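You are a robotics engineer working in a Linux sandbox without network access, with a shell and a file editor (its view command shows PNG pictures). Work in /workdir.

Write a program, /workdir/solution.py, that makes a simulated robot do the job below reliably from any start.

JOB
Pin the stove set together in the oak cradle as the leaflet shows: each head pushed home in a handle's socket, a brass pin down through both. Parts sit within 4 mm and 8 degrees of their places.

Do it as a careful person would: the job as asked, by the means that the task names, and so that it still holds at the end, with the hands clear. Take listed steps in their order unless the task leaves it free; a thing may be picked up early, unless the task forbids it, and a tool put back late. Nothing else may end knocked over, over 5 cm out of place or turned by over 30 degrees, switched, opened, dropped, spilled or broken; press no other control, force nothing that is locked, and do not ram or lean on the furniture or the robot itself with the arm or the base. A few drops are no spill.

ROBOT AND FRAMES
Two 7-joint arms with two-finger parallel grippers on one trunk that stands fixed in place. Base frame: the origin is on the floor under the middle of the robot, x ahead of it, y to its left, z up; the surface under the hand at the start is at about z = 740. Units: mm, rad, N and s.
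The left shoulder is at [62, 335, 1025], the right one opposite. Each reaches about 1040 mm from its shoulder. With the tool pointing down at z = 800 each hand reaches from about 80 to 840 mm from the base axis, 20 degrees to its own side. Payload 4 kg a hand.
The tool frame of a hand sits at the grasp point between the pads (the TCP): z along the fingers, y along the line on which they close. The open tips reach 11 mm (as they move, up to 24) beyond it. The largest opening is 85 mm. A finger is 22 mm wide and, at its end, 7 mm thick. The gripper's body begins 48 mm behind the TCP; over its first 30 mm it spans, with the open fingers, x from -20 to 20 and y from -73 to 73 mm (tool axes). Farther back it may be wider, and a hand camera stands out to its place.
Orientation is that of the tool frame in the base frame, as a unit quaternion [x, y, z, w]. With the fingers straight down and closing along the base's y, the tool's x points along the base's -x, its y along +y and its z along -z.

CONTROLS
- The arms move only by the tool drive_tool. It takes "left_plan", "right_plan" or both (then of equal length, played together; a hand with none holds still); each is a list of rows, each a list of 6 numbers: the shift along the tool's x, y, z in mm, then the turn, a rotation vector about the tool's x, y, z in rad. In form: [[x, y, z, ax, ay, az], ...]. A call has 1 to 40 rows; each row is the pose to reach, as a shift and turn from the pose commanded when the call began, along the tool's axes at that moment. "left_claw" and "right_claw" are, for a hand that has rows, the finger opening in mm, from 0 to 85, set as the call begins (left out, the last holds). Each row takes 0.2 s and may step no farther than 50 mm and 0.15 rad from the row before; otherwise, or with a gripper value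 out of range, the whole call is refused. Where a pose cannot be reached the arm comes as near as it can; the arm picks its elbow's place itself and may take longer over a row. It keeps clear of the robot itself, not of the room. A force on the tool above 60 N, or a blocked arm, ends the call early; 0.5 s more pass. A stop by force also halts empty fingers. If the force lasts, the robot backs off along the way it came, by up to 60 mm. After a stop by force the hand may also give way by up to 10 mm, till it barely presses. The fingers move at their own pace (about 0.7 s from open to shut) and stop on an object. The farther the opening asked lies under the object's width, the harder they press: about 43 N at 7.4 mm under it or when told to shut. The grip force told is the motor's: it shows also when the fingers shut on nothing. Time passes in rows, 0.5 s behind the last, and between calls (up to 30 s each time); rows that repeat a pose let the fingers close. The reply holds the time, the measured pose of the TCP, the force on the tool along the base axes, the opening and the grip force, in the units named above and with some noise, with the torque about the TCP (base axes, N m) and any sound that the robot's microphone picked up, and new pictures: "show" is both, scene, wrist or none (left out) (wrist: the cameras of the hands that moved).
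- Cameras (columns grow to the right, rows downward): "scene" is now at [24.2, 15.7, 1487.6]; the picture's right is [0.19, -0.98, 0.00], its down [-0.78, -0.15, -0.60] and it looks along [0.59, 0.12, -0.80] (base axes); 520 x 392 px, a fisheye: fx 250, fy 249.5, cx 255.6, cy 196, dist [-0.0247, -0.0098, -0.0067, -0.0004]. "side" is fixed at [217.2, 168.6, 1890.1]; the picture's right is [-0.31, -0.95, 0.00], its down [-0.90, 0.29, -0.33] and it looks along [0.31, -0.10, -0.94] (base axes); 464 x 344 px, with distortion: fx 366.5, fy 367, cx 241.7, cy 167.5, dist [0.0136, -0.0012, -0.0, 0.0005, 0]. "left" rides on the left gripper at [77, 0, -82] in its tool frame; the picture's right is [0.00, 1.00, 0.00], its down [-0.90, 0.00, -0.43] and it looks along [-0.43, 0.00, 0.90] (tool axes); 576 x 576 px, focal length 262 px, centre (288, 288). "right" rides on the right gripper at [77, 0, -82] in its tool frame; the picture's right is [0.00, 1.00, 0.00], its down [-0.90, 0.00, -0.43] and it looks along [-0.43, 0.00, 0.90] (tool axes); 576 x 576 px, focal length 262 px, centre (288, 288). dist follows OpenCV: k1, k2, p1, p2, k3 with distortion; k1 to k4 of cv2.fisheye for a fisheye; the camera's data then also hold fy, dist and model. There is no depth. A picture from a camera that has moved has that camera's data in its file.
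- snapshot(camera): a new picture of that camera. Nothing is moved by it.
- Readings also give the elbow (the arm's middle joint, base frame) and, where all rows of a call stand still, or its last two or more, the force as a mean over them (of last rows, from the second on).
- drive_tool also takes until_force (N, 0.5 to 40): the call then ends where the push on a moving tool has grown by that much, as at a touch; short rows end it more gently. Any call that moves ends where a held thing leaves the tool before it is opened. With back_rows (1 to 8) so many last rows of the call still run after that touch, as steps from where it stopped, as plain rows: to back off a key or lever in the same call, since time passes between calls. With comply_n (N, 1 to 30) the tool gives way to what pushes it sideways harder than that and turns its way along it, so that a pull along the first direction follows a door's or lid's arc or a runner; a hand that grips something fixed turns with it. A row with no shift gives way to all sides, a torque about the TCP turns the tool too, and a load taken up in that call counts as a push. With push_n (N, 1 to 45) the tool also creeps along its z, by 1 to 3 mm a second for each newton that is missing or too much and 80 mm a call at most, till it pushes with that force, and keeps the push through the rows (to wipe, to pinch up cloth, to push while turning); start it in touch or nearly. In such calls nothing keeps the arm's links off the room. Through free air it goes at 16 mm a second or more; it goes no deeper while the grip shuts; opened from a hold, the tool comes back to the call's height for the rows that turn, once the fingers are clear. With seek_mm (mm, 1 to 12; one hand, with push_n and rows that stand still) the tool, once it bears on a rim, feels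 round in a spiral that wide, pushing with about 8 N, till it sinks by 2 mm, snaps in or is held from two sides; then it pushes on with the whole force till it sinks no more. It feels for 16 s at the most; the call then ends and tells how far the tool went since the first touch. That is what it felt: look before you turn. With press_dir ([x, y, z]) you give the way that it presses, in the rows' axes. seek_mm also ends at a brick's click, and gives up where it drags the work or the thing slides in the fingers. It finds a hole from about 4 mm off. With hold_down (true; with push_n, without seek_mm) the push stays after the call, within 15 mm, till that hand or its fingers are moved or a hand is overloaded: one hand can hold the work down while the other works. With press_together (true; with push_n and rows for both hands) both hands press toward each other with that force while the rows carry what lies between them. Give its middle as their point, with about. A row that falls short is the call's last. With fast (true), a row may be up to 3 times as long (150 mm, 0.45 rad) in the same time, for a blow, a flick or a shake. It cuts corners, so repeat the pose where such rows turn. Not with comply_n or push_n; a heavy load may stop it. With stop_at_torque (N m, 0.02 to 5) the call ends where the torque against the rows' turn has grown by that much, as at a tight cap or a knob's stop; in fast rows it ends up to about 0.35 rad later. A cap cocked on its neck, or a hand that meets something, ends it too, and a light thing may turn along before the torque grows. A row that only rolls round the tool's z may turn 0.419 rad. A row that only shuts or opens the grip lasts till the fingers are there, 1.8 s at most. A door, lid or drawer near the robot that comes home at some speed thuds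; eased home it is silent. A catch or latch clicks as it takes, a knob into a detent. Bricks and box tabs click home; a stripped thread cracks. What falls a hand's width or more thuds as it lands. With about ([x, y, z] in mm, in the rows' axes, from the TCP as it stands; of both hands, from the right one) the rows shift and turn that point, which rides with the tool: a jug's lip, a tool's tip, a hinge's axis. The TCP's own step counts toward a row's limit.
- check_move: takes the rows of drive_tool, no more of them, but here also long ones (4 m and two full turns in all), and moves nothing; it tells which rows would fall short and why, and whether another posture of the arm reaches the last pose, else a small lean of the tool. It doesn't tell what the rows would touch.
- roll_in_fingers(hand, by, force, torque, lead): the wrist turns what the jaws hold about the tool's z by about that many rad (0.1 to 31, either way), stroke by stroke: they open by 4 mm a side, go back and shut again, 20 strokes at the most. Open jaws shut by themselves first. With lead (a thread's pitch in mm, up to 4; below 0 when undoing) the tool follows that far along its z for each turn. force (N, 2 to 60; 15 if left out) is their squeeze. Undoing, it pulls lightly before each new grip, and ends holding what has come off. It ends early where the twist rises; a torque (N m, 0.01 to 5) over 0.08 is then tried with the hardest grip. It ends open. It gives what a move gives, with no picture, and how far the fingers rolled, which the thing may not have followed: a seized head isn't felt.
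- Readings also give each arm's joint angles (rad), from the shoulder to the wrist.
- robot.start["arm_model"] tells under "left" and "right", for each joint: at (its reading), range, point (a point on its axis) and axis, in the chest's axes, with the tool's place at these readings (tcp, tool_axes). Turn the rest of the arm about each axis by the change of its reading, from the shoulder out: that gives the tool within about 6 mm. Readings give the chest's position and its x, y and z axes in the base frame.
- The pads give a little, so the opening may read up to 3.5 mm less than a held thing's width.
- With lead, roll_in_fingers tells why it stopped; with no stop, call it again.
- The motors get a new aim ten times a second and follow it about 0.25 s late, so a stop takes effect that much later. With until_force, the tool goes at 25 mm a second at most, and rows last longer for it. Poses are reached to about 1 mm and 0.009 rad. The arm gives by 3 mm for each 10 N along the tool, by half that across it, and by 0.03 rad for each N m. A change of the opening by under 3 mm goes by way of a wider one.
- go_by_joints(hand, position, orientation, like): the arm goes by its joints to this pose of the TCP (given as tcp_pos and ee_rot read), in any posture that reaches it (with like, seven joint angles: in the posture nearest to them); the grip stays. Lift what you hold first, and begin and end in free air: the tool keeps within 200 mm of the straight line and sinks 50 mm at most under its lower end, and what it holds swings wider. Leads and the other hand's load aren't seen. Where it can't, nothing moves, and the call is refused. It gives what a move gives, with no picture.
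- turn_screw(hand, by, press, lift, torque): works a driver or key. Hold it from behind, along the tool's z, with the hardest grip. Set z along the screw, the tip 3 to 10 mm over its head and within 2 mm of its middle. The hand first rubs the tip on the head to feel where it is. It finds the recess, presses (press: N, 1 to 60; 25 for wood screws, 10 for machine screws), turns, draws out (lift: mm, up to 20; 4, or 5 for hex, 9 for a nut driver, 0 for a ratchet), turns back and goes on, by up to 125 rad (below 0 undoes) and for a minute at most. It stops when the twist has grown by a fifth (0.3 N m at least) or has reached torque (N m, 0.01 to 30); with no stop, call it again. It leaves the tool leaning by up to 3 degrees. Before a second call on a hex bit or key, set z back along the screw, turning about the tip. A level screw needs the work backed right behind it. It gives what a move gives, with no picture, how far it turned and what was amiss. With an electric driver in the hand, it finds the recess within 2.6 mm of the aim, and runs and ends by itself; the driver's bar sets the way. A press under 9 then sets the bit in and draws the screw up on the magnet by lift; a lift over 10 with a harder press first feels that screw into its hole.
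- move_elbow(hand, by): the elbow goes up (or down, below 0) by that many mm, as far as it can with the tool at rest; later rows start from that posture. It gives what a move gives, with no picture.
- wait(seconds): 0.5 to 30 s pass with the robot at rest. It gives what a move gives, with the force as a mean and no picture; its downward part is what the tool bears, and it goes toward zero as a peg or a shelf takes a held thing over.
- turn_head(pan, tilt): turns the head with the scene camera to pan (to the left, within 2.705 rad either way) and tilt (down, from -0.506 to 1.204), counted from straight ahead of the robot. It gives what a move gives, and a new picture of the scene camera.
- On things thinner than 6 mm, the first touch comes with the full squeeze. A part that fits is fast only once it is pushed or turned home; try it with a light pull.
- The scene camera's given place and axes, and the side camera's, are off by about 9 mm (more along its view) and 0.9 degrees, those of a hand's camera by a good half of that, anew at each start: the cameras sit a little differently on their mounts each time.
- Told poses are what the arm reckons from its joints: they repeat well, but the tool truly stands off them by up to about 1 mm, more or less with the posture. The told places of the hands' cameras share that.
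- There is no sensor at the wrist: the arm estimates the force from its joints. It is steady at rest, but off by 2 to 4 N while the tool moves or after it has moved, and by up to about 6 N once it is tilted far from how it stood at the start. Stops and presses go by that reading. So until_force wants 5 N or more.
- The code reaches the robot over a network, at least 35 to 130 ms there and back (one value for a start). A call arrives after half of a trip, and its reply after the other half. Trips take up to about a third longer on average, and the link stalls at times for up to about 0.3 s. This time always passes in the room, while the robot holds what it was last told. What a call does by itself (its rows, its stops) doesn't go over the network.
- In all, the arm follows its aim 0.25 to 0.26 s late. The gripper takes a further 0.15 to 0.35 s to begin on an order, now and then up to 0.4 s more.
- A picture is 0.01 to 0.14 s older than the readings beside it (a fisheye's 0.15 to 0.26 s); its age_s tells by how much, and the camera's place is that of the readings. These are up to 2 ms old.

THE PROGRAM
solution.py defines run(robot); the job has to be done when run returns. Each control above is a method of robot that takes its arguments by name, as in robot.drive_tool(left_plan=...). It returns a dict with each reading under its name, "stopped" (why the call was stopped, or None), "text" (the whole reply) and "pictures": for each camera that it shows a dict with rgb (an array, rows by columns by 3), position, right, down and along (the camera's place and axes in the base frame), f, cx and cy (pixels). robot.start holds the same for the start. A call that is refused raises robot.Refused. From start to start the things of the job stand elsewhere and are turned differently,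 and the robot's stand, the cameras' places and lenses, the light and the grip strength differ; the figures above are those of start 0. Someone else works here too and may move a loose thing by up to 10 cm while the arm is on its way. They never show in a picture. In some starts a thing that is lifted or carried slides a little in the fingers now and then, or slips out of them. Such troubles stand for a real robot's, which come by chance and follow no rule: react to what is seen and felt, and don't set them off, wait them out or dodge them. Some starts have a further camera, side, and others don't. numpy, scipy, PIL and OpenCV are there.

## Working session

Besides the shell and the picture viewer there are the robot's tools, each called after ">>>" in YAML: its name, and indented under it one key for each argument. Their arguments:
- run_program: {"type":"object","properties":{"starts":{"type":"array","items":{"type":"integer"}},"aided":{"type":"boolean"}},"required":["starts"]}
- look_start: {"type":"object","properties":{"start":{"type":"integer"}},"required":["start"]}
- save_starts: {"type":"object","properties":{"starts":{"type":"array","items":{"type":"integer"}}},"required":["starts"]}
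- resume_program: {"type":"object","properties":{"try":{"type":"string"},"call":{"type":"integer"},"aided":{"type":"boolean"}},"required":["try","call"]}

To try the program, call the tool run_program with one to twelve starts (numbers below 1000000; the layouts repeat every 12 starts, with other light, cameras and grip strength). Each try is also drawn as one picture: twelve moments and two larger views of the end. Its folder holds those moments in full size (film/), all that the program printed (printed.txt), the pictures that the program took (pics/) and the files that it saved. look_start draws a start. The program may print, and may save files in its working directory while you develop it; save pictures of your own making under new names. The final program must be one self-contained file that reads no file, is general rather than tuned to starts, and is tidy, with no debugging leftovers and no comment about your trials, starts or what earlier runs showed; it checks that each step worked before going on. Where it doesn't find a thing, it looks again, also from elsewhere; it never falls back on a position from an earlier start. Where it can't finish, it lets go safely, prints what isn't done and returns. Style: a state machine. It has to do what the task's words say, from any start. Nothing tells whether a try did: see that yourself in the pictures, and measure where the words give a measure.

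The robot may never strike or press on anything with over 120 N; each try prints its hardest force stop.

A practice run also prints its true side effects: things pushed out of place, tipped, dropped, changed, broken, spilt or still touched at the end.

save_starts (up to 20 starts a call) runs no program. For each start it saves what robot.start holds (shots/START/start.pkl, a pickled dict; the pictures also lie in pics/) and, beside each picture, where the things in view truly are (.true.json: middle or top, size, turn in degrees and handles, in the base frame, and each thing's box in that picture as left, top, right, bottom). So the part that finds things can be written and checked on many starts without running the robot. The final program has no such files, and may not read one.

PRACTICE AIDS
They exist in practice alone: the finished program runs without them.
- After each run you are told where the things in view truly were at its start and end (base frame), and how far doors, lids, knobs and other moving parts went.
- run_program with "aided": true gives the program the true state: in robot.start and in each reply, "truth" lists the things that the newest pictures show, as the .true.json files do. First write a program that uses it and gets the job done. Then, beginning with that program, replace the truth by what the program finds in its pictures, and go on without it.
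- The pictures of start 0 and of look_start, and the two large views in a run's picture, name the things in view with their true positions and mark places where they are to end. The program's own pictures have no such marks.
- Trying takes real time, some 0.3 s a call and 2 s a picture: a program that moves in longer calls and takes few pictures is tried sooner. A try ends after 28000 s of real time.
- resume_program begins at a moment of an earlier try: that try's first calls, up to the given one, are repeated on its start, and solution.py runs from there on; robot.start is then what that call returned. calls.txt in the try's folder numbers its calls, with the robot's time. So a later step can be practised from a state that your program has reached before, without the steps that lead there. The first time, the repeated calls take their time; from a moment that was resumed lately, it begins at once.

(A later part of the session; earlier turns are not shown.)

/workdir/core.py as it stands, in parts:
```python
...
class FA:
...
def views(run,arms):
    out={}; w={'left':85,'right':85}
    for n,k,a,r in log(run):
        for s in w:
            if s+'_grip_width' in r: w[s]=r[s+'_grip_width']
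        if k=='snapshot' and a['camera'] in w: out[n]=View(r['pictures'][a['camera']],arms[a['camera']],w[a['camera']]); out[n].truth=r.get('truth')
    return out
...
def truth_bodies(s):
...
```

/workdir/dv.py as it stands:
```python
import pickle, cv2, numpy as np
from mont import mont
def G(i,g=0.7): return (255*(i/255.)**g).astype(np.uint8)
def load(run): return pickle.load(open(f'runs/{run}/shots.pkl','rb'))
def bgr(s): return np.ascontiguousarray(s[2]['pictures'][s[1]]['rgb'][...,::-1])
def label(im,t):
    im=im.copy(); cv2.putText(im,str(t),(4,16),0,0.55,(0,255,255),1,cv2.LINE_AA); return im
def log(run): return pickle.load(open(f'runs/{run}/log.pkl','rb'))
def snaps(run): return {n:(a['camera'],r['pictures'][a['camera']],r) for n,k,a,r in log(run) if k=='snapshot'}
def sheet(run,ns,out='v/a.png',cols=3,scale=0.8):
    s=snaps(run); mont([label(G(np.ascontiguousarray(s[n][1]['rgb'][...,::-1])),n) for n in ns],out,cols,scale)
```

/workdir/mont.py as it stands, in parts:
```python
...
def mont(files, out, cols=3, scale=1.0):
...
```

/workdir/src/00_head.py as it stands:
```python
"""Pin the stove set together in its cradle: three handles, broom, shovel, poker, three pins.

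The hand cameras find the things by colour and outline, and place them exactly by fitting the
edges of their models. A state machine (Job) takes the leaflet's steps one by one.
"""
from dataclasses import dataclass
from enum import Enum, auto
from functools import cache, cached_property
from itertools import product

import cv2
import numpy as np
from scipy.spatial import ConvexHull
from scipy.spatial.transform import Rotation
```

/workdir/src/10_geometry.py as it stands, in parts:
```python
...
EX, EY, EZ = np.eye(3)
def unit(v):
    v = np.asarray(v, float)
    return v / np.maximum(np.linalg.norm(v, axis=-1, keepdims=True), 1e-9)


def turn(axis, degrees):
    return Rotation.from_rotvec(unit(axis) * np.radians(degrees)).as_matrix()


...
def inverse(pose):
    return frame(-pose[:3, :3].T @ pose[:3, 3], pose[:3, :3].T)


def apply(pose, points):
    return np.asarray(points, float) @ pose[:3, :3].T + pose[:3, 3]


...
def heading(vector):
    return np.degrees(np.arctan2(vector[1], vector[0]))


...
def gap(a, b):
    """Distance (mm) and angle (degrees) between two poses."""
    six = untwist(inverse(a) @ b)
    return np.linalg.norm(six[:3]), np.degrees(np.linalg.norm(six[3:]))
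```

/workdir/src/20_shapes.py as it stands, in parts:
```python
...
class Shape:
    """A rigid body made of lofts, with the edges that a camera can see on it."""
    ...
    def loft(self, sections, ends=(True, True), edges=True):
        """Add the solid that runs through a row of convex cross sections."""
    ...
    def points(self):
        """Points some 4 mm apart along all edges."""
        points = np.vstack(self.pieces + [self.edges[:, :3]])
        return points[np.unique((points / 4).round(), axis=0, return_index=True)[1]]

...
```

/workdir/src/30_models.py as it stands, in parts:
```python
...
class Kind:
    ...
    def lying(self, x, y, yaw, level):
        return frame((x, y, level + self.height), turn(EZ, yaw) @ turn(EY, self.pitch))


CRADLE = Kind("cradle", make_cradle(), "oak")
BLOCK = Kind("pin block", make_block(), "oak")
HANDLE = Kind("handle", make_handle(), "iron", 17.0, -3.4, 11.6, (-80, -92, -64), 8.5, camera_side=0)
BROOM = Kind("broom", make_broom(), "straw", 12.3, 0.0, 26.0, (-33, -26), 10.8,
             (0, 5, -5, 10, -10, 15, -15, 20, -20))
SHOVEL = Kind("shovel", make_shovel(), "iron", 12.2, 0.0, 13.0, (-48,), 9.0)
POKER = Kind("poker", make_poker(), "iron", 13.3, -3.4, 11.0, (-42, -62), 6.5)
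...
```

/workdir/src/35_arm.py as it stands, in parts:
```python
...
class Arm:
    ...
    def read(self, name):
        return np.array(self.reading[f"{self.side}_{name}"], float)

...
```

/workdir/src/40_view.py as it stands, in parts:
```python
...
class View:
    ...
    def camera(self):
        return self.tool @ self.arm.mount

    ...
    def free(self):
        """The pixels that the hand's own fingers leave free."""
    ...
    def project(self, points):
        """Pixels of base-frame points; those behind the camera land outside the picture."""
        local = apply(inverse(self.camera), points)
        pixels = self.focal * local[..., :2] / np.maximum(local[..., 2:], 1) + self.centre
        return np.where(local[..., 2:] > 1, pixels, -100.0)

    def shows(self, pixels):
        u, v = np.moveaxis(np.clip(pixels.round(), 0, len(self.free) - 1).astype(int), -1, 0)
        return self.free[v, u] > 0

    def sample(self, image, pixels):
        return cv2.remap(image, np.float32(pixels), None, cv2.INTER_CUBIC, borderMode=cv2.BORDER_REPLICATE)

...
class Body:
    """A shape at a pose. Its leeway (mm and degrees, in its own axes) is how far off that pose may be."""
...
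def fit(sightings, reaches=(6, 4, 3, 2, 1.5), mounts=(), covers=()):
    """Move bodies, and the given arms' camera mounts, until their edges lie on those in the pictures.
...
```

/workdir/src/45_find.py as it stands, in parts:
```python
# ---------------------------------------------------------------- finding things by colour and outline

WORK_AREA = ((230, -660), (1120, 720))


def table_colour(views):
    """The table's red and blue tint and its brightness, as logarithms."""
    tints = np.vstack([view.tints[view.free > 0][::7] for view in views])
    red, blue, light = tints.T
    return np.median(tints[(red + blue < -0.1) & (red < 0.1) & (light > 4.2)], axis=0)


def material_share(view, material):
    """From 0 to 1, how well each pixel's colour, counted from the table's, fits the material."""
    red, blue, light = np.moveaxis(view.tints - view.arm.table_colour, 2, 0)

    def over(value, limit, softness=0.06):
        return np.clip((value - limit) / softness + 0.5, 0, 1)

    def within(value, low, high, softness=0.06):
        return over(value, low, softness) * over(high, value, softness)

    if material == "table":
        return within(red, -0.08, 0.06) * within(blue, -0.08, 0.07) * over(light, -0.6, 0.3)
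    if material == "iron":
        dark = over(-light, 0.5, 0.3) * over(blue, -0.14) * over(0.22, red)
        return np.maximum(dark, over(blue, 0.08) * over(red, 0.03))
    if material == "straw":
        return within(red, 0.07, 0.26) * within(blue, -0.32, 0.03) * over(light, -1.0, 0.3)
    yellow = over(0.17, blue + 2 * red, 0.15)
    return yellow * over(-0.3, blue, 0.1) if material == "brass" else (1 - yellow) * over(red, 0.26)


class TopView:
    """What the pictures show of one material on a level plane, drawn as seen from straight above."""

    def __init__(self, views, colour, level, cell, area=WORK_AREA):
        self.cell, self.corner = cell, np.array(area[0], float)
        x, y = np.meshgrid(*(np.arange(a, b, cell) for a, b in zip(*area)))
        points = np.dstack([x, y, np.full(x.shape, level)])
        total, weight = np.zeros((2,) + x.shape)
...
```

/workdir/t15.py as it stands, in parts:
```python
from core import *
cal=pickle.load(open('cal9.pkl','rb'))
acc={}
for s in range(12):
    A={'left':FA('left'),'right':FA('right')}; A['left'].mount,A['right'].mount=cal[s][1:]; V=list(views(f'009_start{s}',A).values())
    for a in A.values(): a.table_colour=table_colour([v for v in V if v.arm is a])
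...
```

```bash
cd /workdir && python3 - <<'E'
p='src/45_find.py'; s=open(p).read()
s='''# ---------------------------------------------------------------- finding things by colour and outline

TABLE_Z = 740.0
WORK_AREA = ((200, -680), (1120, 720))


def table_colour(views):
    """The table's red and blue tint and its brightness, as logarithms."""
    tints = np.vstack([view.tints[view.free > 0][::7] for view in views])
    red, blue, light = tints.T
    return np.median(tints[(red + blue < -0.1) & (red < 0.1) & (light > 4.2)], axis=0)


def material_share(view, material):
    """From 0 to 1, how well each pixel's colour, counted from the table's, fits the material."""
    red, blue, light = np.moveaxis(view.tints - view.arm.table_colour, 2, 0)

    def over(value, limit, softness=0.06):
        return np.clip((value - limit) / softness + 0.5, 0, 1)

    def within(value, low, high):
        return over(value, low) * over(high, value)

    if material == "table":
        return within(red, -0.08, 0.06) * within(blue, -0.08, 0.07) * over(light, -0.8, 0.3)
    if material == "iron":
        dark = over(-light, 0.85, 0.4) * over(blue, -0.14)
        return np.maximum(dark, over(blue, 0.07) * over(red, 0.01)) * over(0.23, red)
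    if material == "straw":
        return within(red, 0.07, 0.26) * within(blue, -0.32, 0.03) * over(light, -1.2, 0.3)
    yellow = over(0.17, blue + 2 * red, 0.15)
    return yellow * over(-0.3, blue, 0.1) if material == "brass" else (1 - yellow) * over(red, 0.26)


def stencil(view, material):
    """The same view, showing only where the material is."""
    share = cv2.morphologyEx(np.float32(material_share(view, material)), cv2.MORPH_CLOSE, np.ones((9, 9)))
    result = copy(view)
    result.image = 100 * np.dstack([cv2.GaussianBlur(share, (0, 0), 1.5)] * 3)
    return result


class TopView:
    """What the pictures show of one material on a level plane, drawn as seen from straight above."""

    def __init__(self, views, material, level, cell, area=WORK_AREA, known=()):
        self.cell, self.corner = cell, np.array(area[0], float)
        x, y = np.meshgrid(*(np.arange(a, b, cell) for a, b in zip(*area)))
        self.points = np.dstack([x, y, np.full(x.shape, level)])
        total, weight = np.zeros((2,) + x.shape)
        for view in views:
            pixels = view.project(self.points)
            steepness = unit(view.camera[:3, 3] - self.points)[..., 2].clip(0) ** 6 * view.shows(pixels)
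            steepness *= view.sample(view.silhouettes(known), pixels) < 0.5
            total += steepness * view.sample(np.float32(material_share(view, material)), pixels)
            weight += steepness
        self.map = np.float32(total / (weight + 1e-4))

    def hull(self):
        """The half planes that enclose the material."""
        solid = cv2.erode(np.uint8(self.map > 0.6), np.ones((5, 5)))
        return ConvexHull(self.points[solid > 0][:, :2]).equations

    def best_match(self, shape, rotations):
        """The best (score, x, y, rotation) for the shape's outline: filled inside, empty around it."""
        best, around = (-1, 0, 0, None), int(10 / self.cell)
        for rotation in rotations:
            flat = shape.points @ rotation[:2].T
            corner = flat.min(axis=0) - (around + 2) * self.cell
            inside = np.zeros(np.int32(np.ptp(flat, axis=0)[::-1] / self.cell) + 2 * around + 5, np.uint8)
            for piece in shape.pieces:
                cells = (piece @ rotation[:2].T - corner) / self.cell
                cv2.fillConvexPoly(inside, cv2.convexHull(np.int32(cells * 16)), 255, cv2.LINE_8, 4)
            rim = np.float32(cv2.dilate(inside, np.ones((2 * around - 1,) * 2)) > inside)
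            kernel = np.float32(inside / inside.sum() - rim / rim.sum())
            _, score, _, cell = cv2.minMaxLoc(cv2.matchTemplate(self.map, kernel, cv2.TM_CCORR))
            if score > best[0]:
                best = (score, *(self.corner + np.multiply(cell, self.cell) - corner), rotation)
        return best


'''
open(p,'w').write(s)
p='src/00_head.py'; s=open(p).read()
s=s.replace("from dataclasses","from copy import copy\nfrom dataclasses"); open(p,'w').write(s)
p='src/40_view.py'; s=open(p).read()
s=s.replace('''    def sample(self''','''    def silhouettes(self, bodies):
        """A picture that is 1 where the bodies are."""
        mask = np.zeros(self.free.shape, np.float32)
        for body in bodies:
            for piece in body.shape.pieces:
                corners = apply(body.pose, piece)
                if apply(inverse(self.camera), corners)[:, 2].min() > 5:
                    cv2.fillConvexPoly(mask, cv2.convexHull(np.int32(self.project(corners).round())), 1)
        return cv2.dilate(mask, np.ones((3, 3)))

    def sample(self''')
open(p,'w').write(s)
E
cat > t16.py <<'E'
from core import *
import time
cal=pickle.load(open('cal9.pkl','rb')); ims=[]
for s in range(12):
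    A={'left':FA('left'),'right':FA('right')}; A['left'].mount,A['right'].mount=cal[s][1:]; V=list(views(f'009_start{s}',A).values())
    for a in A.values(): a.table_colour=table_colour([v for v in V if v.arm is a])
    H=[V[i] for i in (0,1,2,6)]; c=Body(CRADLE.shape,cal[s][0]); t=time.time()
    hull=TopView(H,'table',740,4).hull()
    leaf=Body(Shape(8.0).loft([[(x, y, z) for x, z in ((158, 0), (330, 0), (330, 280), (254, 280))] for y in (-255, 230)]),c.pose)
    known=[c,leaf]; out=[]; TB=truth_bodies(s)
    for kind in (BLOCK,BROOM,SHOVEL,HANDLE,HANDLE,HANDLE,POKER,POKER,HANDLE):
        lev=740+(kind.height or 30)
        T=TopView(H,kind.colour,lev,2.5,known=known); T.map*=(T.points[...,:2]@hull[:,:2].T+hull[:,2]).max(-1)<15
        sc,x,y,R=T.best_match(kind.shape,[turn(EZ,a) for a in range(0,360,4)])
        b=Body(kind.shape,kind.lying(x,y,heading(R[:,0]),740),(8,8,1,2,1,6)); p0=b.pose; fit([(b,v) for v in H],(5,4,3,2,1.5),covers=known)
        e=min([(round(gap(q.pose,b.pose)[0]),round(gap(q.pose,b.pose)[1])) for q in TB if q.kind is kind],default='')
        out.append('%s %.2f/%.2f %s'%(kind.name[:3],sc,b.support,str(e).replace(' ',''))); known.append(b)
        if kind is SHOVEL and s%2: ims.append(np.uint8(T.map.clip(0,1).T[::-1,::-1]*255)[...,None].repeat(3,2))
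    print(s,' | '.join(out),'%.0fs'%(time.time()-t))
mont(ims,'v/a.png',3,0.8)
E
OMP_NUM_THREADS=1 python3 t16.py
```

```text
0 pin 0.76/0.95  | bro 0.84/0.88 (1,1) | sho 0.85/0.86 (0,1) | han 0.76/0.97 (0,0) | han 0.68/0.94 (2,0) | han 0.64/0.94 (1,0) | pok 0.76/0.88 (1,0) | pok 0.46/0.21 (696,15) | han 0.40/0.00 (379,90) 3s
1 pin 0.75/0.93  | bro 0.83/0.89 (1,1) | sho 0.84/0.93 (2,1) | han 0.73/0.91 (2,0) | han 0.72/0.70 (8,2) | han 0.69/0.90 (1,1) | pok 0.72/0.89 (2,0) | pok 0.54/0.46 (296,6) | han 0.41/0.00 (376,95) 3s
2 pin 0.77/0.91  | bro 0.84/0.88 (3,1) | sho 0.87/0.89 (2,1) | han 0.75/0.93 (0,1) | han 0.68/0.86 (1,0) | han 0.67/0.85 (2,0) | pok 0.79/0.91 (4,0) | pok 0.48/0.27 (218,20) | han 0.39/0.00 (383,87) 3s
3 pin 0.76/0.89  | bro 0.84/0.81 (5,1) | sho 0.82/0.91 (3,1) | han 0.71/0.97 (1,0) | han 0.67/0.89 (2,0) | han 0.64/0.92 (2,0) | pok 0.82/0.90 (2,1) | pok 0.55/0.48 (418,120) | han 0.46/0.30 (680,86) 3s
4 pin 0.78/0.95  | bro 0.87/0.68 (6,1) | sho 0.75/0.86 (1,1) | han 0.75/0.96 (1,0) | han 0.69/0.97 (1,0) | han 0.61/0.96 (2,0) | pok 0.71/0.86 (1,1) | pok 0.53/0.36 (672,6) | han 0.38/0.41 (726,91) 3s
5 pin 0.76/0.82  | bro 0.87/0.75 (1,2) | sho 0.77/0.85 (3,2) | han 0.73/0.91 (1,0) | han 0.63/0.89 (3,1) | han 0.61/0.88 (2,1) | pok 0.75/0.86 (1,1) | pok 0.55/0.18 (288,12) | han 0.43/0.00 (372,86) 3s
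6 pin 0.74/0.74  | bro 0.82/0.79 (8,1) | sho 0.85/0.88 (2,1) | han 0.67/0.95 (1,1) | han 0.64/0.90 (2,1) | han 0.55/0.89 (1,1) | pok 0.75/0.79 (2,1) | pok 0.55/0.33 (239,1) | han 0.44/0.37 (620,94) 3s
7 pin 0.77/0.94  | bro 0.87/0.83 (6,3) | sho 0.81/0.82 (3,1) | han 0.74/0.90 (2,1) | han 0.74/0.93 (0,1) | han 0.63/0.85 (3,1) | pok 0.80/0.77 (3,2) | pok 0.47/0.18 (496,34) | han 0.43/0.30 (608,177) 3s
8 pin 0.76/0.93  | bro 0.86/0.92 (2,3) | sho 0.87/0.92 (2,1) | han 0.66/0.66 (5,2) | han 0.63/0.90 (0,0) | han 0.60/0.94 (1,0) | pok 0.81/0.90 (1,2) | pok 0.52/0.30 (935,113) | han 0.35/0.12 (452,93) 3s
9 pin 0.74/0.90  | bro 0.83/0.83 (3,2) | sho 0.80/0.81 (1,1) | han 0.71/0.92 (1,0) | han 0.69/0.84 (2,1) | han 0.63/0.87 (1,1) | pok 0.76/0.88 (2,1) | pok 0.57/0.34 (295,16) | han 0.41/0.00 (374,93) 3s
10 pin 0.77/0.99  | bro 0.86/0.84 (2,2) | sho 0.87/0.94 (1,1) | han 0.68/0.94 (1,1) | han 0.68/0.96 (3,1) | han 0.66/0.97 (1,0) | pok 0.74/0.87 (1,1) | pok 0.60/0.35 (419,69) | han 0.48/0.45 (844,174) 3s
11 pin 0.72/0.94  | bro 0.86/0.84 (1,1) | sho 0.85/0.90 (1,1) | han 0.74/0.86 (1,1) | han 0.70/0.81 (1,0) | han 0.64/0.87 (1,1) | pok 0.77/0.88 (1,0) | pok 0.53/0.26 (477,5) | han 0.44/0.12 (340,102) 3s
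```

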